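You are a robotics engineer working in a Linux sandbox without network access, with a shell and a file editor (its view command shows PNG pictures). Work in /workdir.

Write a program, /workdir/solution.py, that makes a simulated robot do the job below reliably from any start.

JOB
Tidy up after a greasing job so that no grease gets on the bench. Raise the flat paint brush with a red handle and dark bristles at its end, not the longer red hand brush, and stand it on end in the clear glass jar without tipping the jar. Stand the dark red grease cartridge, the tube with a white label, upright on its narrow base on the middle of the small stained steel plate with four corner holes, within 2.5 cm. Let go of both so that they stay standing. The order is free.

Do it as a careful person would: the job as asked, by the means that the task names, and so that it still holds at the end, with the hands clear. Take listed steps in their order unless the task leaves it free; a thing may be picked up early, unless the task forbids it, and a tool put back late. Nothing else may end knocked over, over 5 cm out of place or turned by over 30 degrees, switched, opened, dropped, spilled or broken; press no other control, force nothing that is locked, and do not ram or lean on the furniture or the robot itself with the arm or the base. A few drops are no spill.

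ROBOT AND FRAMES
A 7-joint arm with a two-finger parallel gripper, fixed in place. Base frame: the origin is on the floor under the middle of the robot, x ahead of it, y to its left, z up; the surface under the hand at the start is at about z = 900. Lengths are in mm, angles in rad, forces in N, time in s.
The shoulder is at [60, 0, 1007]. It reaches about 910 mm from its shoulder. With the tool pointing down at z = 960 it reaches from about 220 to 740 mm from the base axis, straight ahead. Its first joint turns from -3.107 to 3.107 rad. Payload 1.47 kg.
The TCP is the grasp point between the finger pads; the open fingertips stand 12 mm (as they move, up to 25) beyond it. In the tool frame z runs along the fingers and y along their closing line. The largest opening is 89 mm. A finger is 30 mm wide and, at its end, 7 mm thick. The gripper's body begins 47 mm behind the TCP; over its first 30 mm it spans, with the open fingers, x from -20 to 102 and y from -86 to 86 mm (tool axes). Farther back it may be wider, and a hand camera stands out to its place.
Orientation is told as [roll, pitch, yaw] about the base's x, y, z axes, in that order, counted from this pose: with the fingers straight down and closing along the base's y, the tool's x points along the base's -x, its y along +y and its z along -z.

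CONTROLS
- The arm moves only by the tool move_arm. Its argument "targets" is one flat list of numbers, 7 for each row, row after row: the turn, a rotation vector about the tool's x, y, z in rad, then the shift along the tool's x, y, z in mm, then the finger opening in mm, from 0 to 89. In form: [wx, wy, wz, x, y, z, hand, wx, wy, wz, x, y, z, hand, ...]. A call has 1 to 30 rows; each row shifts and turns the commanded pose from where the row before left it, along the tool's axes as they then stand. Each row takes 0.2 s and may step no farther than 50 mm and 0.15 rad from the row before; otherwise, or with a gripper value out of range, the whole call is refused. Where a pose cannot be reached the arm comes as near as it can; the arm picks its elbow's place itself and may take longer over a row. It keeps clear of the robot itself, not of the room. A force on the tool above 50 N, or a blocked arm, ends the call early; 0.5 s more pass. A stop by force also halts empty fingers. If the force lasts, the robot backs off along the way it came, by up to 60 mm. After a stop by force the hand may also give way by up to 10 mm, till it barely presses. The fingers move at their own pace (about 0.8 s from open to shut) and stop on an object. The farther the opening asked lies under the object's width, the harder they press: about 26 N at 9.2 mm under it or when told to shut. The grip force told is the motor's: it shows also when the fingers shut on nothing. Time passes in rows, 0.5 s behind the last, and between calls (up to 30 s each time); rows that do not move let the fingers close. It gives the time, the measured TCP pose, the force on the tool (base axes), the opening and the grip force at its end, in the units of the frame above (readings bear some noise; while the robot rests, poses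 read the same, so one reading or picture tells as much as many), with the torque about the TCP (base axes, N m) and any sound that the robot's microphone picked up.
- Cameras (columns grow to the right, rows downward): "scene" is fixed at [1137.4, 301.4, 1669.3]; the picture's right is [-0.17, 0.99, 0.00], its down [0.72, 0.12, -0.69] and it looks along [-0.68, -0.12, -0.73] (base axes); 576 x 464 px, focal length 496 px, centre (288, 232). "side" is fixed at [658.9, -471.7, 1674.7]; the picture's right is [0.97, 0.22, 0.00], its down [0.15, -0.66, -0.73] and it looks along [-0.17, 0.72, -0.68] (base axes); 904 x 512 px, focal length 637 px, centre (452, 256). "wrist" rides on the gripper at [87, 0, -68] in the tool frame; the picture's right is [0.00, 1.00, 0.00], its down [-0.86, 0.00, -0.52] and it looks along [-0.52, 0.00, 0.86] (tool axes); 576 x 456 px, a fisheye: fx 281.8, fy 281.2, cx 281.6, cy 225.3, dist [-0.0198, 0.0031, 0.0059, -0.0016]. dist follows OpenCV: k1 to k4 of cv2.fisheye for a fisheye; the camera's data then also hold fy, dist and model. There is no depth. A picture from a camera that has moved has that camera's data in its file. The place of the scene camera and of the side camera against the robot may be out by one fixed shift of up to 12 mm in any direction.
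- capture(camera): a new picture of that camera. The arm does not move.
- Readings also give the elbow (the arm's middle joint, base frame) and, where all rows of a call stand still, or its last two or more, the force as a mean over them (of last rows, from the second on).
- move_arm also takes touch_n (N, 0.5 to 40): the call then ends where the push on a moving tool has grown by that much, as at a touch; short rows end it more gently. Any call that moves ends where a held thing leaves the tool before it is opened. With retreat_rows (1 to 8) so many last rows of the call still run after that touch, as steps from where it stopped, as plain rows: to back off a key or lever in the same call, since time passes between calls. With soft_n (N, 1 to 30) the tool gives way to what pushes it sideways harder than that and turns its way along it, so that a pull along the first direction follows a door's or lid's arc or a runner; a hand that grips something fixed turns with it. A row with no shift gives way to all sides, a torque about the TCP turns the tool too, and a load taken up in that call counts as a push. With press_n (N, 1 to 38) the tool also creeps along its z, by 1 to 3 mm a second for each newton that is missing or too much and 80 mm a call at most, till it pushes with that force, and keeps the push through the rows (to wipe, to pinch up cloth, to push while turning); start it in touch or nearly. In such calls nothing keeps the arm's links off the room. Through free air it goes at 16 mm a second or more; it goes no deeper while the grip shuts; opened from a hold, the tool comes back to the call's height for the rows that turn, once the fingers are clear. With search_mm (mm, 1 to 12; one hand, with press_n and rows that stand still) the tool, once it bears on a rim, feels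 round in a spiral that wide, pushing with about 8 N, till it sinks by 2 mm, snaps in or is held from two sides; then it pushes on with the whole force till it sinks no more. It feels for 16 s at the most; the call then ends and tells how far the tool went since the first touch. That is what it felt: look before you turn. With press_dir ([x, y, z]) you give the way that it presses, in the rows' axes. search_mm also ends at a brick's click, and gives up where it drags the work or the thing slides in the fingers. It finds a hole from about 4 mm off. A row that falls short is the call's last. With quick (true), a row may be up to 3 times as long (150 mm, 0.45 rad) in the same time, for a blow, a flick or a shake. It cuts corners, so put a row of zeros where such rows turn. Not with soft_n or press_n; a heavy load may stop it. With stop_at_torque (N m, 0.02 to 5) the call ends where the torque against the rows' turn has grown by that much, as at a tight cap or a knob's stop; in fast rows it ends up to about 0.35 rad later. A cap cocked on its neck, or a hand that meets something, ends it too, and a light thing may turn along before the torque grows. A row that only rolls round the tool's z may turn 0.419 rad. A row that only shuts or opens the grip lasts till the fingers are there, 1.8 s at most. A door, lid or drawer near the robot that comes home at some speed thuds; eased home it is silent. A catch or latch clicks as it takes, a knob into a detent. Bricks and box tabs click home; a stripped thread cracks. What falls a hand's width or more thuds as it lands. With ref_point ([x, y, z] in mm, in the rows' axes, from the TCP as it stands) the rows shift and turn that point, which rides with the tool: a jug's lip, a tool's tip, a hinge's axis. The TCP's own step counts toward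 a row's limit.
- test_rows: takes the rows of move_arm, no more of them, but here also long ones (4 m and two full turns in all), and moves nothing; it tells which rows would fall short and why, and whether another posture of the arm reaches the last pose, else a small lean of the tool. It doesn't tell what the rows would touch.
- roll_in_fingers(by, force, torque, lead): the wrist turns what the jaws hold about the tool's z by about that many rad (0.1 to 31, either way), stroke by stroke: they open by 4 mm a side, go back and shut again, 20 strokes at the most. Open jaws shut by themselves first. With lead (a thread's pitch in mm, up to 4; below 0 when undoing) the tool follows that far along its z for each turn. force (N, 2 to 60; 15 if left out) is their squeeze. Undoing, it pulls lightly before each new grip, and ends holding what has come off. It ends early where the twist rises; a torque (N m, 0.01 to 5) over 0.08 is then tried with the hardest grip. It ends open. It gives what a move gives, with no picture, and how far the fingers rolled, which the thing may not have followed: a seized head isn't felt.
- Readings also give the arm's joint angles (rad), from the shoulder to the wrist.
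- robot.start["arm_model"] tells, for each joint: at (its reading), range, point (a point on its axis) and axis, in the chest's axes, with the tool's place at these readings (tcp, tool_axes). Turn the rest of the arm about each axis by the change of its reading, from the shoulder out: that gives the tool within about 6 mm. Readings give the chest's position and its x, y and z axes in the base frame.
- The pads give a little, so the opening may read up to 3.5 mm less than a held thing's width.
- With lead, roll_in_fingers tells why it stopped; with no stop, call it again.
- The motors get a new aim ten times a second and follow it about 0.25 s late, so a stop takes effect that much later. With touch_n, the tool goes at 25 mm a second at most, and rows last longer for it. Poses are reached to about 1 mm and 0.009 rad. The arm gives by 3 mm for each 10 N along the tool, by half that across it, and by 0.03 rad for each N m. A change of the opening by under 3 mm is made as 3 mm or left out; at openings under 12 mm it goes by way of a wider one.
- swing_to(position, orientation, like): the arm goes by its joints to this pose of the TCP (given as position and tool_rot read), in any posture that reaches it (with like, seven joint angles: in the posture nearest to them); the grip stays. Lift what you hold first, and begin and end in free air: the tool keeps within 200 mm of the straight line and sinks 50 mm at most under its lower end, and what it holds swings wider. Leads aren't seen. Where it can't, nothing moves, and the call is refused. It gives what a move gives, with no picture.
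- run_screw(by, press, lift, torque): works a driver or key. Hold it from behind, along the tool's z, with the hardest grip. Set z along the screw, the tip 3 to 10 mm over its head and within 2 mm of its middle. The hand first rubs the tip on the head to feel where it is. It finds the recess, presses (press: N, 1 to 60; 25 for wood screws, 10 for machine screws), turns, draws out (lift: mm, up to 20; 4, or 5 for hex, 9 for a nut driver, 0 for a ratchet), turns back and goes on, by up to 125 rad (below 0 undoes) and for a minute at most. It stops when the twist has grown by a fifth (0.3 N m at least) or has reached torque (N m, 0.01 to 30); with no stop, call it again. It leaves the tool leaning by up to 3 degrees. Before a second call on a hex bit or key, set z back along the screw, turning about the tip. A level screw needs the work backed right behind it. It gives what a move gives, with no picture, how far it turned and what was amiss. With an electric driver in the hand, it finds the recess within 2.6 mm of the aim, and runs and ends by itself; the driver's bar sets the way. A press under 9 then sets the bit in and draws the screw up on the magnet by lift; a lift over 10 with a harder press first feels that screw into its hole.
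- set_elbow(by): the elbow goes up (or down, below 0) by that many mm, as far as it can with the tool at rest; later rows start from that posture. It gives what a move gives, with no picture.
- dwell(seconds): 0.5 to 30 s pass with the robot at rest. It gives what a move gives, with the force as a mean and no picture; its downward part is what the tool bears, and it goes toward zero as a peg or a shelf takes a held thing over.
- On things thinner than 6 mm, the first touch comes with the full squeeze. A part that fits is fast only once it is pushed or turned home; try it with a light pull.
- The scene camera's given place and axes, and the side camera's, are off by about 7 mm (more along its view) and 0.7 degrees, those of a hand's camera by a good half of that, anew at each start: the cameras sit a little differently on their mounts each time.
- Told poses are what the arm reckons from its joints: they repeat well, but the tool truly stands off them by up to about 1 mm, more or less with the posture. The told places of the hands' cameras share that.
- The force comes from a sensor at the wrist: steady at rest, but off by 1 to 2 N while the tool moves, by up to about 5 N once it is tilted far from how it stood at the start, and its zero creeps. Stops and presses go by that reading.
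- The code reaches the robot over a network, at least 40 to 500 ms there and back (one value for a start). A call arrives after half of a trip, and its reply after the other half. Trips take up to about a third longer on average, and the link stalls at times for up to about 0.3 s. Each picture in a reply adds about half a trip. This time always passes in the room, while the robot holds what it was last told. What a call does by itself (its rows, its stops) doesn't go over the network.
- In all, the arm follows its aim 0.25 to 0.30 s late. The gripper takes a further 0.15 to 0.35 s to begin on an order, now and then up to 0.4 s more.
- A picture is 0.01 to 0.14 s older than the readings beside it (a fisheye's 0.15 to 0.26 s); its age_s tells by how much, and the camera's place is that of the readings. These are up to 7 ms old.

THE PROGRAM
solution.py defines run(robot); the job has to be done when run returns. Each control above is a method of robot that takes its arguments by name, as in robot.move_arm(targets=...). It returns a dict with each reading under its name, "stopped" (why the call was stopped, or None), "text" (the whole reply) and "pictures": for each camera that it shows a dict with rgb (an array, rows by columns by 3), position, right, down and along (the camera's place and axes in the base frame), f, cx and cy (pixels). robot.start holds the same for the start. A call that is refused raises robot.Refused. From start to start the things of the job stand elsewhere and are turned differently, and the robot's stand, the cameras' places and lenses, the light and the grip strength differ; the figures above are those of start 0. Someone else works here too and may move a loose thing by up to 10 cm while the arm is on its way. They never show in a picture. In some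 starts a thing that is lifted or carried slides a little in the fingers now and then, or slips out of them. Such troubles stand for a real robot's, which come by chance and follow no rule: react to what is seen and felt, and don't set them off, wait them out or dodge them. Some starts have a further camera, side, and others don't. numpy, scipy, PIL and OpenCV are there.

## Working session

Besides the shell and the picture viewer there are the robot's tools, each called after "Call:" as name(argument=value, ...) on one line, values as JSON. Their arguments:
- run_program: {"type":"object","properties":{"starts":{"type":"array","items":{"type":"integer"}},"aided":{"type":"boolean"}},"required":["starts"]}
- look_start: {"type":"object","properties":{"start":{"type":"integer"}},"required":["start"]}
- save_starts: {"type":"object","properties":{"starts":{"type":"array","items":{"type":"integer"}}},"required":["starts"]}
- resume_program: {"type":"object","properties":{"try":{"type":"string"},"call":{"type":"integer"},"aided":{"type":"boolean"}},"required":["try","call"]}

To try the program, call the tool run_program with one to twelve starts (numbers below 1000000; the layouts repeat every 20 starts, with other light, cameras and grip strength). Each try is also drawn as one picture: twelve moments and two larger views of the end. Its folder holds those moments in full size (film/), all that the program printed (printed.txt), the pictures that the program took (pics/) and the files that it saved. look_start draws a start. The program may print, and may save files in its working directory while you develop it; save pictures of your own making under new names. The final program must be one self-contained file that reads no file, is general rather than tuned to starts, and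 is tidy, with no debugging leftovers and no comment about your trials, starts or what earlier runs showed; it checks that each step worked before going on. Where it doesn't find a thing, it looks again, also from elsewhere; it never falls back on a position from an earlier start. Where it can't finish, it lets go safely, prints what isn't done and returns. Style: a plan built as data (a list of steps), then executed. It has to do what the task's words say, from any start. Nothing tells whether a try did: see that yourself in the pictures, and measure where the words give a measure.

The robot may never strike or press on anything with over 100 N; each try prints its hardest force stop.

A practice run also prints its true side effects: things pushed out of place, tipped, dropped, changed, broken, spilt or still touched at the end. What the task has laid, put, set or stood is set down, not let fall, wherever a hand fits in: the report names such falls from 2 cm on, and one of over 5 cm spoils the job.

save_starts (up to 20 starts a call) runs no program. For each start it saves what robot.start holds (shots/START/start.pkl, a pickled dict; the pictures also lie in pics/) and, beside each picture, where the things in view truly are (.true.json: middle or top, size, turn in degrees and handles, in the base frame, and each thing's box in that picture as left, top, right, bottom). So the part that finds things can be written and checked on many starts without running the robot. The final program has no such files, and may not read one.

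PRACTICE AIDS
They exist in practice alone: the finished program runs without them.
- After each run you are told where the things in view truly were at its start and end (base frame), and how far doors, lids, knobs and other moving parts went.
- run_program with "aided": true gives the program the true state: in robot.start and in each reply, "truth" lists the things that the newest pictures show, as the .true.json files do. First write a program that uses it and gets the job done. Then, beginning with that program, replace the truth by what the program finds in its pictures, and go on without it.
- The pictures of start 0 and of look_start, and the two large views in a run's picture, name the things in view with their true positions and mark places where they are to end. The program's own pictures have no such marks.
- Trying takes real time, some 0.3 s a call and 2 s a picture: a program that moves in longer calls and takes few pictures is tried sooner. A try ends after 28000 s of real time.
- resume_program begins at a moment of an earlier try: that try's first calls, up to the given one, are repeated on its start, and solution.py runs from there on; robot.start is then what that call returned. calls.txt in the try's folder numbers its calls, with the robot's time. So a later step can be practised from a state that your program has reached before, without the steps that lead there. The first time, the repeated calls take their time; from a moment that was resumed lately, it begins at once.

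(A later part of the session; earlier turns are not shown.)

Call:
run_program(starts=[48,41,42,43,44,45])

```text
start 48: the program ran to its end; ended at 151 s after 72 calls; force stops 0; side effects: none; picture: runs/010_start48/film.png
truly, at the start (base frame, mm): paint brush middle [622.0, 167.0, 908.0], turned -28.0 degrees; brush jar middle [471.0, 304.0, 945.0], turned -90.0 degrees; grease cartridge middle [180.0, 763.0, 995.0], turned 81.0 degrees; steel plate middle [283.0, 487.0, 902.0], turned 36.0 degrees
truly, at the end (base frame, mm): paint brush middle [464.0, 330.0, 1014.0], turned -75.0 degrees; brush jar middle [471.0, 304.0, 945.0], turned -90.0 degrees; grease cartridge middle [287.0, 482.0, 1000.0], turned 64.0 degrees; steel plate middle [283.0, 487.0, 902.0], turned 36.0 degrees; test key middle [735.0, 297.0, 930.0], slid to -0.0 (shut 0.0, open 2.0); hand brush middle [543.0, 486.0, 939.0], turned -45.0 degrees
truly, parts that move: servo horn turns from -70 (shut) to 70 (open) degrees: 22 at the start, 22 to 22 on the way, 22 at the end; sweep key slides from 0 (shut) to 2 (open) mm: -0 at the start, -0 to -0 on the way, -0 at the end; servo dial turns from 0 (shut) to 120 (open) degrees: 0 at the start, 0 to 0 on the way, 0 at the end; servo tester switch slides from 0 (shut) to 10 (open) mm: 0 at the start, 0 to 0 on the way, 0 at the end; output key slides from 0 (shut) to 2 (open) mm: -0 at the start, -0 to -0 on the way, -0 at the end; supply switch slides from 0 (shut) to 10 (open) mm: -0 at the start, -0 to -0 on the way, -0 at the end; voltage dial turns from 0 (shut) to 120 (open) degrees: 0 at the start, 0 to 0 on the way, 0 at the end; test key slides from 0 (shut) to 2 (open) mm: -0 at the start, -0 to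 -0 on the way, -0 at the end
the plate is at [285. 485. 905.] (match 0.74)
the cartridge is at [183. 759. 995.] (match 0.76)
   load 0.67 [ 2.78  0.59 -0.38 -0.01] slide [0. 0. 0. 0.] gap 36.3
   load 0.66 [ 2.95  0.97 -0.43 -0.01] slide [ 0.17  0.   -0.05  0.  ] gap 36.3
   beside None
   load 0.67 [ 2.43  0.92  0.05 -0.01] slide [-0.35  0.    0.43  0.01] gap 36.3
   load 0.66 [ 3.07  0.96 -0.26 -0.02] slide [ 0.29  0.    0.12 -0.  ] gap 36.3
   foot True 5.0 [1.187, -0.164, -0.124, 2.155, 0.429, 0.67, 2.346]
the cartridge stands 4 mm from the middle of the plate (0.88 0.77)
the jar is at [472. 300. 945.] (match 0.98)
the brush is at [621. 166. 908.] (match 0.85)
   load 0.71 [ 2.96  2.05 -0.45  0.05] slide [0. 0. 0. 0.] gap 26.9
   load 0.67 [1.58 1.34 0.02 0.04] slide [-1.38 -0.    0.46 -0.01] gap 26.9
   beside (0.8949615955352783, array([474.4, 301.7, 945. ]))
   load 0.69 [ 1.28  1.32 -0.46  0.03] slide [-1.68 -0.   -0.01 -0.02] gap 26.9
   load 0.66 [ 1.65  1.28 -0.28  0.02] slide [-1.31 -0.    0.17 -0.03] gap 26.9
   load 0.72 [ 1.39  1.49 -0.43  0.03] slide [-1.57 -0.    0.02 -0.02] gap 26.9
   foot True 4.6 [2.047, -1.288, -1.496, 2.236, 0.332, 0.646, -1.696]
   in jar 0.95 10
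the brush stands in the jar
the cartridge stands 5 mm from the middle of the plate (0.87 0.77)
   in jar 0.95 9
the brush stands in the jar
both stand as they should

start 41: the program ran to its end; ended at 142 s after 67 calls; force stops 0; side effects: none; picture: runs/010_start41/film.png
truly, at the start (base frame, mm): paint brush middle [683.0, 115.0, 908.0], turned -176.0 degrees; brush jar middle [543.0, 211.0, 945.0], turned -10.0 degrees; grease cartridge middle [254.0, 465.0, 995.0], turned 160.0 degrees; steel plate middle [346.0, 388.0, 902.0], turned 37.0 degrees
truly, at the end (base frame, mm): paint brush middle [545.0, 236.0, 1014.0], turned -90.0 degrees; brush jar middle [544.0, 212.0, 945.0], turned -9.0 degrees; grease cartridge middle [344.0, 392.0, 1000.0], turned 147.0 degrees; steel plate middle [346.0, 388.0, 902.0], turned 37.0 degrees
truly, parts that move: servo horn turns from -70 (shut) to 70 (open) degrees: 22 at the start, 22 to 22 on the way, 22 at the end; sweep key slides from 0 (shut) to 2 (open) mm: -0 at the start, -0 to -0 on the way, -0 at the end; servo dial turns from 0 (shut) to 120 (open) degrees: 0 at the start, 0 to 0 on the way, 0 at the end; servo tester switch slides from 0 (shut) to 10 (open) mm: 0 at the start, 0 to 0 on the way, 0 at the end; test key slides from 0 (shut) to 2 (open) mm: -0 at the start, -0 to -0 on the way, -0 at the end; flux remover bottle trigger turns from 0 (shut) to 20 (open) degrees: -0 at the start, -0 to -0 on the way, -0 at the end
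the plate is at [348. 394. 905.] (match 0.77)
the cartridge is at [254. 466. 995.] (match 0.85)
   load 0.67 [ 0.63 -0.29 -2.47 -0.01] slide [0. 0. 0. 0.] gap 36.9
   load 0.68 [ 1.7  -0.15 -3.78 -0.02] slide [ 1.07  0.   -1.31 -0.01] gap 36.9
   beside (0.9573874473571777, array([347.8, 394.1, 905. ]))
   load 0.71 [ 0.74 -0.41 -3.03 -0.01] slide [ 0.11 -0.   -0.56  0.  ] gap 36.9
   load 0.72 [ 0.64 -0.07 -2.84 -0.01] slide [ 0.01  0.   -0.37  0.  ] gap 36.9
   foot True 5.4 [0.801, 0.044, 0.141, 1.721, -0.003, 1.389, 0.002]
the cartridge stands 7 mm from the middle of the plate (0.85 0.79)
the jar is at [546. 210. 945.] (match 0.98)
the brush is at [688. 116. 908.] (match 0.81)
   load 0.69 [ 0.17  0.64 -0.97  0.04] slide [0. 0. 0. 0.] gap 25.5
   load 0.70 [ 0.38  0.71 -0.98  0.05] slide [ 0.21  0.   -0.01  0.01] gap 25.5
   beside (0.7704797387123108, array([544.7, 213.4, 945. ]))
   load 0.64 [-0.49  0.06 -1.82  0.03] slide [-0.66 -0.   -0.85 -0.01] gap 25.5
   load 0.67 [-0.02  0.02 -1.46  0.03] slide [-0.19 -0.   -0.49 -0.01] gap 25.5
   load 0.65 [-0.55  0.2  -1.68  0.03] slide [-0.71 -0.   -0.71 -0.01] gap 25.5
   foot True 8.7 [-0.086, 0.213, 0.04, 2.058, 1.487, 1.545, -2.272]
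   in jar 0.87 14
the brush stands in the jar
the cartridge stands 5 mm from the middle of the plate (0.86 0.78)
   in jar 0.88 14
the brush stands in the jar
both stand as they should

start 42: the program ran to its end; ended at 134 s after 67 calls; force stops 0; side effects: none; picture: runs/010_start42/film.png
truly, at the start (base frame, mm): paint brush middle [655.0, 111.0, 908.0], turned 157.0 degrees; brush jar middle [450.0, 180.0, 945.0], turned 74.0 degrees; grease cartridge middle [244.0, 402.0, 995.0], turned 62.0 degrees; steel plate middle [254.0, 522.0, 902.0], turned 131.0 degrees
truly, at the end (base frame, mm): paint brush middle [452.0, 209.0, 1014.0], turned -88.0 degrees; brush jar middle [453.0, 184.0, 945.0], turned 74.0 degrees; grease cartridge middle [254.0, 521.0, 1000.0], turned 66.0 degrees; steel plate middle [254.0, 522.0, 902.0], turned 131.0 degrees
truly, parts that move: servo horn turns from -70 (shut) to 70 (open) degrees: 22 at the start, 22 to 22 on the way, 22 at the end; sweep key slides from 0 (shut) to 2 (open) mm: -0 at the start, -0 to -0 on the way, -0 at the end; servo dial turns from 0 (shut) to 120 (open) degrees: 0 at the start, 0 to 0 on the way, 0 at the end; servo tester switch slides from 0 (shut) to 10 (open) mm: 0 at the start, 0 to 0 on the way, 0 at the end; test key slides from 0 (shut) to 2 (open) mm: -0 at the start, -0 to -0 on the way, -0 at the end; flux remover bottle trigger turns from 0 (shut) to 20 (open) degrees: -0 at the start, -0 to -0 on the way, -0 at the end
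the plate is at [253. 522. 905.] (match 0.73)
the cartridge is at [243. 403. 995.] (match 0.76)
   load 0.63 [ 2.19 -0.69 -4.09 -0.02] slide [0. 0. 0. 0.] gap 36.7
   load 0.65 [ 3.58 -0.41 -5.59 -0.03] slide [ 1.39  0.   -1.5  -0.01] gap 36.7
   beside (0.7599784731864929, array([253.1, 523.1, 905. ]))
   load 0.69 [ 2.86 -0.59 -5.4  -0.03] slide [ 0.66  0.   -1.31 -0.  ] gap 36.7
   load 0.68 [ 3.16 -0.53 -5.43 -0.03] slide [ 0.97  0.   -1.34 -0.01] gap 36.7
   foot True 6.4 [1.197, 0.269, 0.023, 1.436, -0.005, 1.426, 0.005]
the cartridge stands 2 mm from the middle of the plate (0.85 0.56)
the jar is at [453. 183. 945.] (match 0.80)
the brush is at [658. 111. 908.] (match 0.74)
   load 0.70 [ 3.06 -0.43 -3.01  0.04] slide [0. 0. 0. 0.] gap 25.8
   load 0.64 [ 2.33  0.53 -2.86  0.03] slide [-0.73  0.    0.15 -0.01] gap 25.8
   beside None
   load 0.65 [ 1.88 -0.34 -2.89  0.02] slide [-1.18  0.    0.13 -0.02] gap 25.8
   load 0.68 [ 1.65 -0.53 -2.46  0.02] slide [-1.41 -0.    0.55 -0.02] gap 25.8
   load 0.67 [ 1.38 -0.72 -2.37  0.02] slide [-1.68 -0.    0.64 -0.02] gap 25.5
   foot True 4.6 [0.473, -0.035, -0.614, 2.361, 1.4, 1.625, -2.342]
   in jar 0.93 15
the brush stands in the jar
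the cartridge stands 1 mm from the middle of the plate (0.85 0.56)
   in jar 0.93 13
the brush stands in the jar
both stand as they should

start 43: the program ran to its end; ended at 144 s after 68 calls; force stops 0; side effects: none; picture: runs/010_start43/film.png
truly, at the start (base frame, mm): paint brush middle [698.0, 48.0, 908.0], turned -41.0 degrees; brush jar middle [571.0, 288.0, 945.0], turned 75.0 degrees; grease cartridge middle [242.0, 540.0, 995.0], turned -161.0 degrees; steel plate middle [368.0, 354.0, 902.0], turned 152.0 degrees
truly, at the end (base frame, mm): paint brush middle [568.0, 314.0, 1014.0], turned -84.0 degrees; brush jar middle [571.0, 288.0, 945.0], turned 75.0 degrees; grease cartridge middle [365.0, 355.0, 1000.0], turned 177.0 degrees; steel plate middle [368.0, 354.0, 902.0], turned 152.0 degrees; test key middle [770.0, 261.0, 930.0], slid to -0.0 (shut 0.0, open 2.0); hand brush middle [578.0, 451.0, 939.0], turned -45.0 degrees; fuse tester middle [792.0, 283.0, 916.0], turned -45.0 degrees; spare fuse middle [838.0, 195.0, 918.0], turned -45.0 degrees; spare fuse middle [870.0, 163.0, 918.0], turned -45.0 degrees
truly, parts that move: servo horn turns from -70 (shut) to 70 (open) degrees: 22 at the start, 22 to 22 on the way, 22 at the end; sweep key slides from 0 (shut) to 2 (open) mm: -0 at the start, -0 to -0 on the way, -0 at the end; servo dial turns from 0 (shut) to 120 (open) degrees: 0 at the start, 0 to 0 on the way, 0 at the end; servo tester switch slides from 0 (shut) to 10 (open) mm: 0 at the start, 0 to 0 on the way, 0 at the end; test key slides from 0 (shut) to 2 (open) mm: -0 at the start, -0 to -0 on the way, -0 at the end; flux remover bottle trigger turns from 0 (shut) to 20 (open) degrees: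 -0 at the start, -0 to -0 on the way, -0 at the end
the plate is at [365. 356. 905.] (match 0.76)
the cartridge is at [238. 541. 995.] (match 0.85)
   load 0.67 [ 1.86 -0.69 -5.84 -0.  ] slide [0. 0. 0. 0.] gap 36.7
   load 0.69 [ 3.07 -0.9  -7.35 -0.01] slide [ 1.21 -0.   -1.51 -0.01] gap 36.7
   beside (0.8540986180305481, array([367.7, 352.9, 905. ]))
   load 0.73 [ 3.51 -0.15 -7.21 -0.  ] slide [ 1.65  0.   -1.37 -0.  ] gap 36.7
   load 0.72 [ 4.43 -0.17 -8.06 -0.02] slide [ 2.58  0.   -2.22 -0.01] gap 36.7
   foot True 7.1 [0.77, -0.045, 0.089, 1.826, 0.005, 1.356, -0.003]
the cartridge stands 7 mm from the middle of the plate (0.87 0.67)
the jar is at [571. 289. 945.] (match 0.98)
the brush is at [698.  50. 908.] (match 0.77)
   load 0.65 [ 6.13 -0.71 -7.16  0.05] slide [0. 0. 0. 0.] gap 28.3
   load 0.69 [ 5.78  0.36 -6.93  0.05] slide [-0.36  0.    0.23 -0.01] gap 28.3
   beside (0.8452960848808289, array([565.8, 290.2, 945. ]))
   load 0.65 [ 4.98 -0.06 -8.05  0.04] slide [-1.15  0.   -0.89 -0.01] gap 28.3
   load 0.67 [ 5.01 -0.3  -8.21  0.04] slide [-1.13  0.   -1.05 -0.02] gap 28.3
   load 0.65 [ 4.61 -0.15 -7.29 -0.01] slide [-1.52  0.   -0.14 -0.07] gap 28.0
   foot True 2.9 [0.415, 0.403, -0.365, 1.85, 1.625, 1.635, -2.232]
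   in jar 0.82 9
the brush stands in the jar
the cartridge stands 5 mm from the middle of the plate (0.88 0.66)
   in jar 0.8 9
the brush stands in the jar
both stand as they should

start 44: the program ran to its end; ended at 172 s after 71 calls; force stops 0; side effects: none; picture: runs/010_start44/film.png
truly, at the start (base frame, mm): paint brush middle [640.0, 38.0, 908.0], turned -76.0 degrees; brush jar middle [480.0, 220.0, 945.0], turned 53.0 degrees; grease cartridge middle [104.0, 557.0, 995.0], turned -24.0 degrees; steel plate middle [255.0, 401.0, 902.0], turned -121.0 degrees
truly, at the end (base frame, mm): paint brush middle [477.0, 245.0, 1014.0], turned -83.0 degrees; brush jar middle [480.0, 220.0, 945.0], turned 53.0 degrees; grease cartridge middle [257.0, 401.0, 1000.0], turned -46.0 degrees; steel plate middle [255.0, 401.0, 902.0], turned -121.0 degrees; test key middle [735.0, 226.0, 930.0], slid to -0.0 (shut 0.0, open 2.0); hand brush middle [543.0, 416.0, 939.0], turned -45.0 degrees
truly, parts that move: servo horn turns from -70 (shut) to 70 (open) degrees: 22 at the start, 22 to 22 on the way, 22 at the end; sweep key slides from 0 (shut) to 2 (open) mm: -0 at the start, -0 to -0 on the way, -0 at the end; servo dial turns from 0 (shut) to 120 (open) degrees: 0 at the start, 0 to 0 on the way, 0 at the end; servo tester switch slides from 0 (shut) to 10 (open) mm: 0 at the start, 0 to 0 on the way, 0 at the end; voltage dial turns from 0 (shut) to 120 (open) degrees: 0 at the start, 0 to 0 on the way, 0 at the end; test key slides from 0 (shut) to 2 (open) mm: -0 at the start, -0 to -0 on the way, -0 at the end; flux remover bottle trigger turns from 0 (shut) to 20 (open) degrees: -0 at the start, -0 to -0 on the way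, -0 at the end
the plate is at [261. 404. 905.] (match 0.80)
the cartridge is at [109. 558. 995.] (match 0.79)
   load 0.66 [ 2.26  2.96 -0.15 -0.03] slide [0. 0. 0. 0.] gap 36.9
   load 0.67 [ 3.45  2.67 -1.52 -0.03] slide [ 1.19 -0.   -1.37 -0.01] gap 36.9
   beside (0.8262403607368469, array([258.5, 406. , 905. ]))
   load 0.69 [ 2.06  3.13 -0.48 -0.02] slide [-0.19  0.   -0.33  0.01] gap 36.9
   load 0.69 [ 2.31  3.04  0.04 -0.02] slide [0.06 0.   0.18 0.01] gap 36.9
   foot True 5.0 [0.457, -0.108, 0.614, 1.866, 0.066, 1.372, -0.051]
the cartridge stands 2 mm from the middle of the plate (0.88 0.71)
the jar is at [483. 222. 945.] (match 0.95)
the brush is at [642.  38. 908.] (match 0.83)
   load 0.70 [0.27 4.37 0.03 0.05] slide [0. 0. 0. 0.] gap 25.5
   load 0.76 [-0.05  3.99  1.23  0.04] slide [-0.32 -0.    1.2  -0.01] gap 25.5
   beside (0.9182305932044983, array([486.2, 220.5, 945. ]))
   load 0.74 [-1.13  4.7   0.75  0.03] slide [-1.4   0.    0.72 -0.02] gap 25.5
   load 0.75 [-1.11  4.61  0.27  0.04] slide [-1.38  0.    0.24 -0.  ] gap 25.5
   load 0.75 [-1.44  4.67  0.35  0.03] slide [-1.71  0.    0.33 -0.01] gap 25.5
   foot True 10.3 [0.597, 0.091, -0.651, 2.224, 1.477, 1.642, -2.306]
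   in jar 0.91 7
the brush stands in the jar
the cartridge stands 3 mm from the middle of the plate (0.89 0.69)
   in jar 0.9 6
the brush stands in the jar
both stand as they should

start 45: the program ran to its end; ended at 859 s after 494 calls; force stops 0; side effects: none; picture: runs/010_start45/film.png
truly, at the start (base frame, mm): paint brush middle [704.0, 46.0, 908.0], turned 80.0 degrees; brush jar middle [534.0, 292.0, 945.0], turned -7.0 degrees; grease cartridge middle [295.0, 596.0, 995.0], turned 38.0 degrees; steel plate middle [356.0, 348.0, 902.0], turned 151.0 degrees
truly, at the end (base frame, mm): paint brush middle [529.0, 314.0, 1014.0], turned -82.0 degrees; brush jar middle [534.0, 292.0, 945.0], turned -7.0 degrees; grease cartridge middle [295.0, 596.0, 995.0], turned 38.0 degrees; steel plate middle [356.0, 348.0, 902.0], turned 151.0 degrees; test key middle [770.0, 261.0, 930.0], slid to -0.0 (shut 0.0, open 2.0); hand brush middle [579.0, 451.0, 939.0], turned -45.0 degrees; fuse tester middle [792.0, 283.0, 916.0], turned -45.0 degrees; spare fuse middle [838.0, 194.0, 918.0], turned -45.0 degrees
truly, parts that move: servo horn turns from -70 (shut) to 70 (open) degrees: 22 at the start, 22 to 22 on the way, 22 at the end; sweep key slides from 0 (shut) to 2 (open) mm: -0 at the start, -0 to -0 on the way, -0 at the end; servo dial turns from 0 (shut) to 120 (open) degrees: 0 at the start, 0 to 0 on the way, 0 at the end; servo tester switch slides from 0 (shut) to 10 (open) mm: 0 at the start, 0 to 0 on the way, 0 at the end; output key slides from 0 (shut) to 2 (open) mm: -0 at the start, -0 to -0 on the way, -0 at the end; test key slides from 0 (shut) to 2 (open) mm: -0 at the start, -0 to -0 on the way, -0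 at the end; flux remover bottle trigger turns from 0 (shut) to 20 (open) degrees: -0 at the start, -0 to -0 on the way, -0 at the end
300. 597. 995.] (match 0.78)
the cartridge is at [300. 597. 995.] (match 0.78)
the cartridge is at [300. 597. 995.] (match 0.78)
the cartridge is at [300. 595. 995.] (match 0.76)
the cartridge is at [301. 596. 995.] (match 0.78)
the cartridge is at [300. 597. 995.] (match 0.78)
setback: the fingers did not get round the cartridge
the plate is at [361. 352. 905.] (match 0.86)
the cartridge is at [300. 597. 995.] (match 0.77)
the cartridge is at [299. 597. 995.] (match 0.78)
the cartridge is at [300. 596. 995.] (match 0.77)
the cartridge is at [299. 597. 995.] (match 0.78)
the cartridge is at [301. 598. 995.] (match 0.79)
the cartridge is at [300. 596. 995.] (match 0.79)
setback: the fingers did not get round the cartridge
the plate is at [361. 352. 905.] (match 0.86)
the cartridge is at [300. 597. 995.] (match 0.77)
the cartridge is at [300. 597. 995.] (match 0.78)
the cartridge is at [300. 596. 995.] (match 0.77)
the cartridge is at [299. 597. 995.] (match 0.78)
the cartridge is at [300. 597. 995.] (match 0.78)
the cartridge is at [299. 597. 995.] (match 0.78)
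setback: the fingers did not get round the cartridge
the plate is at [360. 352. 905.] (match 0.86)
the cartridge is at [299. 596. 995.] (match 0.78)
the cartridge is at [300. 597. 995.] (match 0.78)
the cartridge is at [299. 598. 995.] (match 0.79)
the cartridge is at [300. 597. 995.] (match 0.78)
the cartridge is at [300. 597. 995.] (match 0.79)
the cartridge is at [299. 597. 995.] (match 0.78)
setback: the fingers did not get round the cartridge
the plate is at [360. 352. 905.] (match 0.84)
the cartridge is at [300. 597. 995.] (match 0.79)
the cartridge is at [299. 597. 995.] (match 0.77)
the cartridge is at [300. 597. 995.] (match 0.78)
the cartridge is at [301. 597. 995.] (match 0.79)
the cartridge is at [300. 596. 995.] (match 0.76)
the cartridge is at [301. 597. 995.] (match 0.78)
setback: the fingers did not get round the cartridge
the plate is at [361. 353. 905.] (match 0.83)
the cartridge is at [299. 598. 995.] (match 0.77)
the cartridge is at [300. 596. 995.] (match 0.77)
the cartridge is at [300. 597. 995.] (match 0.78)
the cartridge is at [300. 597. 995.] (match 0.78)
the cartridge is at [300. 596. 995.] (match 0.78)
the cartridge is at [301. 596. 995.] (match 0.77)
setback: the fingers did not get round the cartridge
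setback: the cartridge is not seen standing on the plate
   in jar 0.88 12
the brush stands in the jar
not done: stand the grease cartridge on the middle of the steel plate
```

```bash
cd /workdir && cat -n solution.py | sed -n 1,430p
```

```text
     1	"""Stand the grease cartridge on the steel plate and the paint brush, bristles down, in the glass jar.
     2	
     3	Things are found by fitting simple colour models to the pictures: roughly in the fixed cameras, then closely in the
     4	wrist camera. PLAN, at the end of the file, lists the steps. A step that does not work raises Setback; the hand then
     5	lets go safely and the goal is begun anew from what the cameras show. Lengths are in mm and angles in rad.
     6	"""
     7	from collections import namedtuple
     8	from dataclasses import dataclass
     9	from itertools import product
    10	
    11	import cv2
    12	import numpy as np
    13	from scipy.spatial.transform import Rotation
    14	
    15	
    16	class Setback(Exception):
    17	    """A step did not work."""
    18	
    19	
    20	class Missing(Setback):
    21	    """A thing is nowhere to be seen."""
    22	
    23	
    24	# ---------------------------------------------------------------- geometry
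    25	
    26	UP = np.array([0.0, 0.0, 1.0])
    27	FLAT = np.array([1.0, 1.0, 0.0])
    28	SHOULDER = np.array([60.0, 0.0, 1007.0])
    29	BENCH = 900.0
    30	
    31	
    32	def unit(v):
    33	    return v / np.maximum(np.linalg.norm(v, axis=-1, keepdims=True), 1e-9)
    34	
    35	
    36	def dot(a, b):
    37	    return np.sum(a * b, axis=-1, keepdims=True)
    38	
    39	
    40	def ramp(x, low, high):
    41	    return np.clip((x - low) / (high - low), 0, 1)
    42	
    43	
    44	def wrap(angle):
    45	    return (angle + np.pi) % (2 * np.pi) - np.pi
    46	
    47	
    48	def toward(angle):
    49	    return np.stack([np.cos(angle), np.sin(angle), np.zeros_like(angle)], -1)
    50	
    51	
    52	def bearing(v):
    53	    return np.arctan2(v[..., 1], v[..., 0])
    54	
    55	
    56	def azimuth(point):
    57	    return bearing(point - SHOULDER)
    58	
    59	
    60	def at_height(point, z):
    61	    return point * FLAT + z * UP
    62	
    63	
    64	def apart(a, b):
    65	    return np.linalg.norm((a - b) * FLAT, axis=-1)
    66	
    67	
    68	# ---------------------------------------------------------------- pictures
    69	
    70	RED, DARK, PLAIN, WOOD, LIGHT, RUST, GREEN = range(7)
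    71	
    72	
    73	class View:
    74	    """A picture as colour layers, measured against the bench, that can be read at points of the room."""
    75	
    76	    def __init__(self, picture, blind=()):
    77	        """blind: convex clouds of points that hide whatever lies behind them."""
    78	        self.picture = picture
    79	        self.eye = np.array(picture["position"], float)
    80	        self.axes = np.array([picture["right"], picture["down"], picture["along"]], float)
    81	        rgb = cv2.GaussianBlur(np.asarray(picture["rgb"], np.float32), (0, 0), 0.7)
    82	        hidden = np.zeros(rgb.shape[:2], np.uint8)
    83	        if picture.get("model") == "fisheye":
    84	            rows, columns = np.indices(hidden.shape)
    85	            hidden[np.hypot(columns - picture["cx"], rows - picture["cy"]) > 1.08 * picture["f"]] = 1
    86	        for cloud in blind:
    87	            cv2.fillConvexPoly(hidden, cv2.convexHull(self.pixels(cloud).astype(np.int32)), 1)
    88	        rgb[hidden > 0] = np.nan
    89	
    90	        wood = self.sample(rgb, bench_grid(20.0)[:, None])[:, 0]
    91	        wood = wood[(wood.min(1) > 70) & (wood[:, 0] > 0.97 * wood[:, 2])]
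    92	        wood = np.median(wood, 0) if len(wood) > 30 else np.array([185, 175, 165], np.float32)
    93	        r, g, b = np.moveaxis(np.log((rgb + 10) / (wood + 10)), 2, 0)
    94	        light, rust = (r + g + b) / 3, r - (g + b) / 2
    95	        red = ramp(rust, 0.06, 0.28) * ramp(g - b, 0.35, 0.2)
    96	        self.layers = {
    97	            RED: red,
    98	            DARK: ramp(light, -0.4, -1.0) * (1 - red),
    99	            PLAIN: ramp(light, -1.2, -0.7) * (1 - red),
   100	            WOOD: ramp(abs(light), 0.55, 0.35) * ramp(abs(r - b), 0.16, 0.08),
   101	            LIGHT: light,
   102	            RUST: rust,
   103	            GREEN: cv2.sepFilter2D(g - 0.75 * r - 0.25 * b, -1, np.full(5, 0.2), np.full(5, 0.2)),
   104	        }
   105	
   106	    def pixels(self, points):
   107	        pic = self.picture
   108	        x, y, z = np.moveaxis((points - self.eye) @ self.axes.T, -1, 0)
   109	        if pic.get("model") == "fisheye":
   110	            off = np.hypot(x, y) + 1e-9
   111	            angle = np.arctan2(off, z)
   112	            scale = angle * np.polyval([*pic["dist"][::-1], 1], np.minimum(angle, 1.4) ** 2) / off
   113	        else:
   114	            scale = 1 / np.maximum(z, 1)
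   115	        return np.stack([pic["cx"] + pic["f"] * scale * x, pic["cy"] + pic.get("fy", pic["f"]) * scale * y], -1)
   116	
   117	    def sample(self, image, points):
   118	        where = self.pixels(points).astype(np.float32)
   119	        return cv2.remap(np.asarray(image, np.float32), where, None, cv2.INTER_LINEAR, borderValue=(np.nan,) * 3)
   120	
   121	    def read(self, layer, points):
   122	        """The layer's values at an (n, k, 3) array of points; nan where they are out of sight."""
   123	        return self.sample(self.layers[layer], points)
   124	
   125	    def astride(self, layer, points, normals, slack):
   126	        """The layer's values just inside and just outside an outline."""
   127	        pixel = np.linalg.norm(points - self.eye, axis=-1, keepdims=True) / self.picture["f"]
   128	        step = np.maximum(slack, 1.4 * pixel) * normals
   129	        return self.read(layer, points - step), self.read(layer, points + step)
   130	
   131	
   132	def bench_grid(pitch, near=None, radius=900.0):
   133	    """Points at bench height: round one place, or all that the arm can reach."""
   134	    line = np.arange(-radius, radius + 1, pitch)
   135	    x, y = (a.ravel() for a in np.meshgrid(line, line))
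   136	    keep = np.hypot(x, y) <= radius
   137	    if near is None:
   138	        near, keep = SHOULDER, keep & (np.hypot(x, y) > 280) & (x > -200)
   139	    return at_height(near, BENCH) + np.column_stack([x, y, 0 * x])[keep]
   140	
   141	
   142	def average(cues, unseen=0.3):
   143	    return np.where(np.isnan(cues), unseen, cues).mean(1)
   144	
   145	
   146	# ---------------------------------------------------------------- what the things look like
   147	# A likeness function rates n poses at once, from 0 to 1, and lets edges be off by `slack`. A pose is a centre and a
   148	# frame whose columns are the thing's length, width and thickness.
   149	
   150	OUTLINE, BAND, PATCH = range(3)
   151	
   152	
   153	def rod_likeness(*parts):
   154	    """For a rod with oval sections. Each part is a colour and rows of marks: the place along the rod, half width,
   155	    half thickness, the way that the mark faces in the picture (degrees from the rod's length), and its kind."""
   156	    def part_likeness(view, centre, frame, slack, colour, marks):
   157	        place, wide, thick, facing, kind = np.array(marks, float).T[:, :, None]
   158	        length, width, depth = (frame[:, None, :, i] for i in range(3))
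   159	        core = centre[:, None] + place * length
   160	        ray = unit(core - view.eye)
   161	        side = unit(np.cross(length, ray))
   162	        normal = np.cos(np.radians(facing)) * np.cross(ray, side) + np.sin(np.radians(facing)) * side
   163	        a, b = wide * dot(normal, width), thick * dot(normal, depth)
   164	        skin = (wide * a * width + thick * b * depth) / (np.hypot(a, b) + 1e-9)
   165	        skin = np.where((kind != OUTLINE) & (dot(skin, ray) > 0), -skin, skin)
   166	        inner, outer = view.astride(colour, core + skin, normal, slack)
   167	        return 0.03 + 0.97 * average(np.where(kind.T == PATCH, inner, inner * (1 - 0.8 * outer)))
   168	
   169	    def likeness(view, centre, frame, slack):
   170	        return np.prod([part_likeness(view, centre, frame, slack, *part) for part in parts], 0) ** (1 / len(parts))
   171	
   172	    return likeness
   173	
   174	
   175	def flanks(*sections):
   176	    return [(*section, facing, OUTLINE) for section in sections for facing in (-90, 90)]
   177	
   178	
   179	def across(section, facing, kind):
   180	    return [(*section, facing + off, kind) for off in (-14, 0, 14)]
   181	
   182	
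   183	HANDLE = (RED, flanks((-96, 13, 7), (-88, 14.2, 7), (-78, 14.7, 7), (-60, 13, 7), (-45, 10.5, 7), (-33, 9.5, 7),
   184	                      (-20, 11, 7), (-10, 16, 7), (0, 20, 7), (11, 23, 7))
   185	          + [(-97 - 13 * np.cos(a), 13 * abs(np.sin(a)), 4, 180 + np.degrees(a), OUTLINE) for a in (-.8, -.3, .3, .8)]
   186	          + across((17, 10, 8), 0, BAND))
   187	FERRULE = (PLAIN, across((17, 10, 8), 180, BAND) + across((36, 20, 8), 0, PATCH) + across((54, 10, 8), 0, BAND))
   188	BRISTLES = (DARK, flanks((64, 25, 7), (80, 25, 6), (96, 25, 5)) + across((54, 10, 8), 180, BAND)
   189	            + across((80, 20, 6), 0, PATCH) + across((108, 10, 3), 0, OUTLINE))
   190	brush_likeness = rod_likeness(HANDLE, FERRULE, BRISTLES)
   191	handle_likeness = rod_likeness(HANDLE)
   192	
   193	TUBE = 18.3, 18.3
   194	cartridge_likeness = rod_likeness(
   195	    (RED, flanks(*[(place, *TUBE) for place in (-88, -70, -50, -32, -16)])
   196	     + across((-95, *TUBE), 180, OUTLINE) + across((-9, *TUBE), 0, BAND)),
   197	    (PLAIN, across((14, *TUBE), 0, PATCH) + across((28, *TUBE), 0, PATCH) + across((42, *TUBE), 0, PATCH)),
   198	    (RED, flanks(*[(place, *TUBE) for place in (65, 77, 89)])
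   199	     + across((95, *TUBE), 0, OUTLINE) + across((58, *TUBE), 180, BAND)),
   200	)
   201	
   202	JAR_RADIUS, JAR_HEIGHT, JAR_FLOOR = 42.0, 90.0, 7.0
   203	
   204	
   205	def jar_likeness(view, centre, frame, slack):
   206	    """Glass dims the wood a little all along its outline, and tints it green."""
   207	    foot = at_height(centre, BENCH)[:, None]
   208	    sight = (view.eye - foot) * FLAT
   209	    ring = np.broadcast_to(toward(np.arange(32) * np.pi / 16), (len(centre), 32, 3))
   210	    ring_height = np.where(dot(ring, sight) > JAR_RADIUS, 0.0, JAR_HEIGHT)
   211	    graze = np.arccos(np.minimum(JAR_RADIUS / (np.linalg.norm(sight, axis=-1) + 1e-9), 1)) * np.repeat([-1, 1], 4)
   212	    walls = toward(bearing(sight) + graze)
   213	    wall_height = np.where(graze != 0, np.tile([15.0, 35.0, 55.0, 75.0], 2), JAR_HEIGHT)[..., None]
   214	    normal = np.concatenate([ring, walls], 1)
   215	    points = foot + JAR_RADIUS * normal + np.concatenate([ring_height, wall_height], 1) * UP
   216	    inner, outer = view.astride(LIGHT, points, normal, slack)
   217	    on_wood = view.read(WOOD, points + (slack + 4) * normal)
   218	    dimmed = ramp(outer - inner, 0.015, 0.08) * ramp(outer - inner, 0.9, 0.6)
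   219	    within = points - 14 * normal
   220	    clear = ramp(view.read(LIGHT, within), -0.75, -0.55) * ramp(abs(view.read(RUST, within) + 0.04), 0.14, 0.09)
   221	    tinted = ramp(view.read(GREEN, within) - view.read(GREEN, points + 10 * normal), 0.0, 0.012)
   222	    return (average(on_wood * dimmed + 0.3 * (1 - on_wood))
   223	            * np.sqrt(average(clear) * average(on_wood * tinted + 0.4 * (1 - on_wood))))
   224	
   225	
   226	PLATE_TOP = 5.0
   227	PLATE_RIM = np.array([(x, side * 48.5, 0, side) for side in (-1, 1) for x in (-55, -33, -11, 11, 33, 55)]
   228	                     + [(side * 73.5, y, side, 0) for side in (-1, 1) for y in (-33, -11, 11, 33)])
   229	PLATE_HOLES = np.array(list(product((-59.5, 59.5), (-35.5, 35.5))))
   230	PLATE_FACE = np.array([*product((-60, -42, 42, 60), (-18, 18)), *product((-38, 0, 38), (-38, 38))], float)
   231	CROSS = np.array([(1, 0), (-1, 0), (0, 1), (0, -1)])
   232	
   233	
   234	def plate_likeness(view, centre, frame, slack):
   235	    """An evenly grey oblong with a hole in each corner and a brown stain in the middle."""
   236	    def lay(flat):
   237	        return np.einsum("nij,kj->nki", frame[:, :, :2], flat)
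   238	
   239	    def darkest_round_holes(radius):
   240	        return np.min([view.read(LIGHT, top + lay(PLATE_HOLES + radius * way)) for way in CROSS], 0)
   241	
   242	    def usual(values):
   243	        return np.take_along_axis(np.sort(values), np.isfinite(values).sum(1, keepdims=True) // 2, 1)
   244	
   245	    top = centre[:, None]
   246	    inner, outer = view.astride(LIGHT, top + lay(PLATE_RIM[:, :2]), lay(PLATE_RIM[:, 2:]), max(slack, 2.5))
   247	    rim = average(ramp(abs(outer - inner), 0.01, 0.08))
   248	    holes = average(ramp(darkest_round_holes(9.0) - darkest_round_holes(0.7 * slack), 0.02, 0.2))
   249	    light, rust = (view.read(layer, top + lay(PLATE_FACE)) for layer in (LIGHT, RUST))
   250	    even = average(ramp(abs(light - usual(light)), 0.25, 0.1) * ramp(abs(rust - usual(rust)), 0.08, 0.04)
   251	                   * ramp(light, -1.3, -1.0) * ramp(rust, 0.15, 0.08), unseen=0.8)
   252	    stain = average(ramp(view.read(RUST, top + lay(PLATE_FACE / 6)) - usual(rust), 0.02, 0.1), unseen=0.7)
   253	    return even * np.sqrt((0.1 + 0.9 * holes) * (0.1 + 0.9 * stain)) * (0.6 + 0.4 * rim)
   254	
   255	
   256	# ---------------------------------------------------------------- finding things
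   257	
   258	# How a thing is taken: its likeness from close by, the place along it that is gripped, the finger opening before
   259	# and its width there, and the place along it of the end that it is to stand on.
   260	Hold = namedtuple("Hold", "likeness place opening width foot")
   261	# How a thing rests on the bench: its likeness and the score that counts as seen, its centre's height, whether its
   262	# length is upright, the turns to try, a telltale that narrows a wide search (a layer that is higher, by so much, at
   263	# one place along it than at another), and how it is taken.
   264	Shape = namedtuple("Shape", "likeness sure height upright turns telltale hold")
   265	Fix = namedtuple("Fix", "score centre frame shape")
   266	
   267	ALL_ROUND = np.arange(40) * np.pi / 20
   268	LYING_BRUSH = Shape(brush_likeness, 0.62, 8.5, False, ALL_ROUND, (RED, 0.4, 0, 35),
   269	                    Hold(handle_likeness, -34, 44, 25, 110.5))
   270	LYING_CARTRIDGE = Shape(cartridge_likeness, 0.62, 20.0, False, ALL_ROUND, (RED, 0.4, -40, 25),
   271	                        Hold(cartridge_likeness, 35, 60, 37, -95))
   272	STANDING_CARTRIDGE = Shape(cartridge_likeness, 0.56, 95.0, True, [0.0], (RED, 0.3, 90, 10),
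   273	                           Hold(cartridge_likeness, 60, 89, 37, -95))
   274	PLATE = Shape(plate_likeness, 0.55, PLATE_TOP, False, ALL_ROUND[:20], (RUST, 0.06, 0, 45), None)
   275	JAR = Shape(jar_likeness, 0.55, JAR_HEIGHT / 2, True, [0.0], None, None)
   276	
   277	SHAPES = {"brush": [LYING_BRUSH], "cartridge": [STANDING_CARTRIDGE, LYING_CARTRIDGE], "plate": [PLATE], "jar": [JAR]}
   278	
   279	
   280	def refine(view, likeness, pose_of, guess, spread, slack=4.0):
   281	    """Cross-entropy search for the parameters whose pose fits the picture best. Gives the score and them."""
   282	    chance = np.random.default_rng(0)
   283	    guess, spread = np.array(guess, float), np.array(spread, float)
   284	    for narrowing in (1, 1, 0.7, 0.7, 0.5, 0.5, 0.3, 0.3, 0.2, 0.2, 0.2):
   285	        tries = guess + spread * chance.standard_normal((50 * len(guess), len(guess)))
   286	        best = tries[np.argsort(-likeness(view, *pose_of(tries), slack * narrowing))[:6 * len(guess)]]
   287	        guess, spread = best.mean(0), 0.8 * best.std(0) + 0.3 * spread
   288	    return float(likeness(view, *pose_of(guess[None]), 2.0)[0]), guess
   289	
   290	
   291	def resting(shape, places):
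   292	    """The poses of a shape on the bench, for rows of x, y and turn."""
   293	    along = toward(places[:, 2])
   294	    columns = [along, np.cross(UP, along), np.broadcast_to(UP, along.shape)]
   295	    frame = np.stack(columns[2:] + columns[:2] if shape.upright else columns, -1)
   296	    return at_height(places, BENCH + shape.height), frame
   297	
   298	
   299	def settle(view, shape, place, likeness):
   300	    """The best fit of a shape close to a given x, y and turn."""
   301	    score, place = refine(view, likeness, lambda places: resting(shape, places), place, (4, 4, 0.06))
   302	    centre, frame = resting(shape, place[None])
   303	    return Fix(score, centre[0], frame[0], shape)
   304	
   305	
   306	def search(view, shapes, near=None, radius=900.0):
   307	    """Separate fits of the shapes on the bench, best first."""
   308	    def rate(shape, places):
   309	        centre, frame = resting(shape, places)
   310	        rating, likely = np.zeros(len(places)), np.ones(len(places), bool)
   311	        if shape.telltale and radius > 130:
   312	            layer, least, *marks = shape.telltale
   313	            high, low = view.read(layer, np.stack([centre + mark * frame[:, :, 0] for mark in marks], 1)).T
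   314	            likely = high - np.nan_to_num(low) > least
   315	        if likely.any():
   316	            rating[likely] = shape.likeness(view, centre[likely], frame[likely], 6.0)
   317	        return rating
   318	
   319	    fixes = []
   320	    grid = bench_grid(7.0, near, radius)
   321	    if near is None:
   322	        grid = grid[np.isfinite(view.read(LIGHT, (grid + 40 * UP)[:, None])[:, 0])]
   323	    for shape in shapes:
   324	        places = np.concatenate([at_height(grid, angle) for angle in shape.turns])
   325	        rating = np.concatenate([rate(shape, part) for part in np.array_split(places, len(places) // 10000 + 1)])
   326	        for _ in range(4):
   327	            if rating.max() > 0.15:
   328	                place = places[rating.argmax()]
   329	                rating[apart(places, place) < 30] = 0
   330	                fixes.append(settle(view, shape, place, shape.likeness))
   331	    return sorted(fixes, key=lambda fix: -fix.score)
   332	
   333	
   334	def spot(view, name, near, radius):
   335	    """Where the named thing is surely seen, or None."""
   336	    return next((fix for fix in search(view, SHAPES[name], near, radius) if fix.score >= fix.shape.sure), None)
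   337	
   338	
   339	def fit_brush_in_jar(view, jar):
   340	    """How well a brush with its bristles on the jar's floor fits the picture, and how far its tip is off centre."""
   341	    def pose_of(rows):
   342	        """Rows: the tip's x and y, the lean as a rotation vector's x and y, and the turn about the length."""
   343	        turn = Rotation.from_rotvec(rows[:, 2:5] * FLAT) * Rotation.from_rotvec(rows[:, 4:] * UP)
   344	        frame = turn.as_matrix() @ np.array([[0, 0, 1], [0, 1, 0], [-1, 0, 0]])
   345	        tip = at_height(jar + rows[:, :3], BENCH + JAR_FLOOR)
   346	        return tip - LYING_BRUSH.hold.foot * frame[:, :, 0], frame
   347	
   348	    offsets, leans = np.arange(-24, 25, 12), np.arange(-0.6, 0.61, 0.075)
   349	    rows = np.array(list(product(offsets, offsets, leans, leans, np.arange(4) * np.pi / 4)))
   350	    rows = rows[np.hypot(rows[:, 2], rows[:, 3]) < 0.65]
   351	    rating = brush_likeness(view, *pose_of(rows), 6.0)
   352	    score, row = max((refine(view, brush_likeness, pose_of, rows[i], (5, 5, 0.04, 0.04, 0.3))
   353	                      for i in np.argsort(-rating)[:4]), key=lambda fit: fit[0])
   354	    return score, np.hypot(*row[:2])
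   355	
   356	
   357	def rod_cloud(centre, frame, radius=22.0, half_length=110.0):
   358	    """Points that enclose a rod."""
   359	    ring = radius * np.roll(toward(np.arange(12) * np.pi / 6), 1, -1)
   360	    return centre + np.concatenate([ring + (place, 0, 0) for place in np.linspace(-1, 1, 9) * half_length]) @ frame.T
   361	
   362	
   363	# ---------------------------------------------------------------- the arm
   364	# An attitude is (heading, roll, pitch): the camera's side of the hand faces the heading, and the fingers lean from
   365	# straight down toward that side by the pitch, and sideways by the roll.
   366	
   367	OPEN = 89.0
   368	FINGERS_DOWN = np.diag([1.0, -1.0, -1.0])
   369	TOLD_ZERO = np.diag([-1.0, 1.0, -1.0])
   370	WRIST_BACK, WRIST_OFFSET = 247.0, 76.0
   371	FULL_STRETCH = 644.0
   372	TURN_LIMIT = 3.0
   373	CAMERA_DOWN = 0.54       # the pitch at which the wrist camera looks straight down,
   374	CAMERA_AHEAD = 40.0      # and how far ahead of the TCP it then is
   375	CLEAR = 1190.0           # the hand passes over everything at this height
   376	HAND = np.array([*product((60, 110), (-22, 22), (-55,)), *product((-38, 38), (-50, 0, 50), (-47,)),
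   377	                 *product((-18, 18), (-70, 70), (-35,)), *product((-60,), (-25, 25), (-80,)),
   378	                 *product((-60, 0), (-70, 0, 70), (-150, -250, -320))], float)
   379	
   380	
   381	def frame_of(attitude):
   382	    return Rotation.from_euler("ZXY", np.multiply(attitude, (1, 1, -1))).as_matrix() @ FINGERS_DOWN
   383	
   384	
   385	def wrist_of(position, frame):
   386	    return position - WRIST_BACK * frame[:, 2] - SHOULDER
   387	
   388	
   389	def stretch(position, frame):
   390	    """The least distance from the shoulder that the forearm's end needs for this pose."""
   391	    wrist = wrist_of(position, frame)
   392	    along = wrist @ frame[:, 2]
   393	    return np.hypot(along, np.linalg.norm(wrist - along * frame[:, 2]) - WRIST_OFFSET)
   394	
   395	
   396	def within_reach(position, frame):
   397	    while stretch(position, frame) > FULL_STRETCH and apart(position, SHOULDER) > 250:
   398	        position = position - 2 * toward(azimuth(position))
   399	    return position
   400	
   401	
   402	def finger_reach(gap):
   403	    """How far the fingertips stand beyond the TCP."""
   404	    return np.interp(gap, (25, 44, 60, 89), (24, 23.3, 21.3, 12))
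   405	
   406	
   407	class Arm:
   408	    def __init__(self, robot):
   409	        self.robot = robot
   410	        self.reading = robot.start
   411	        self.opening = OPEN
   412	
   413	    @property
   414	    def position(self):
   415	        return np.array(self.reading["position"], float)
   416	
   417	    @property
   418	    def frame(self):
   419	        return Rotation.from_euler("xyz", self.reading["tool_rot"]).as_matrix() @ TOLD_ZERO
   420	
   421	    @property
   422	    def attitude(self):
   423	        """Its heading is counted the way that the last joint is wound."""
   424	        heading, roll, pitch = Rotation.from_matrix(self.frame @ FINGERS_DOWN).as_euler("ZXY") * (1, 1, -1)
   425	        wound = azimuth(self.position) - self.reading["joint angles"][6]
   426	        return np.array([wound + wrap(heading - wound), roll, pitch])
   427	
   428	    def fingertip_height(self):
   429	        gap = self.reading["finger_gap"]
   430	        corners = np.array(list(product((-15, 15), (-gap / 2 - 7, gap / 2 + 7), (finger_reach(gap),))))
```

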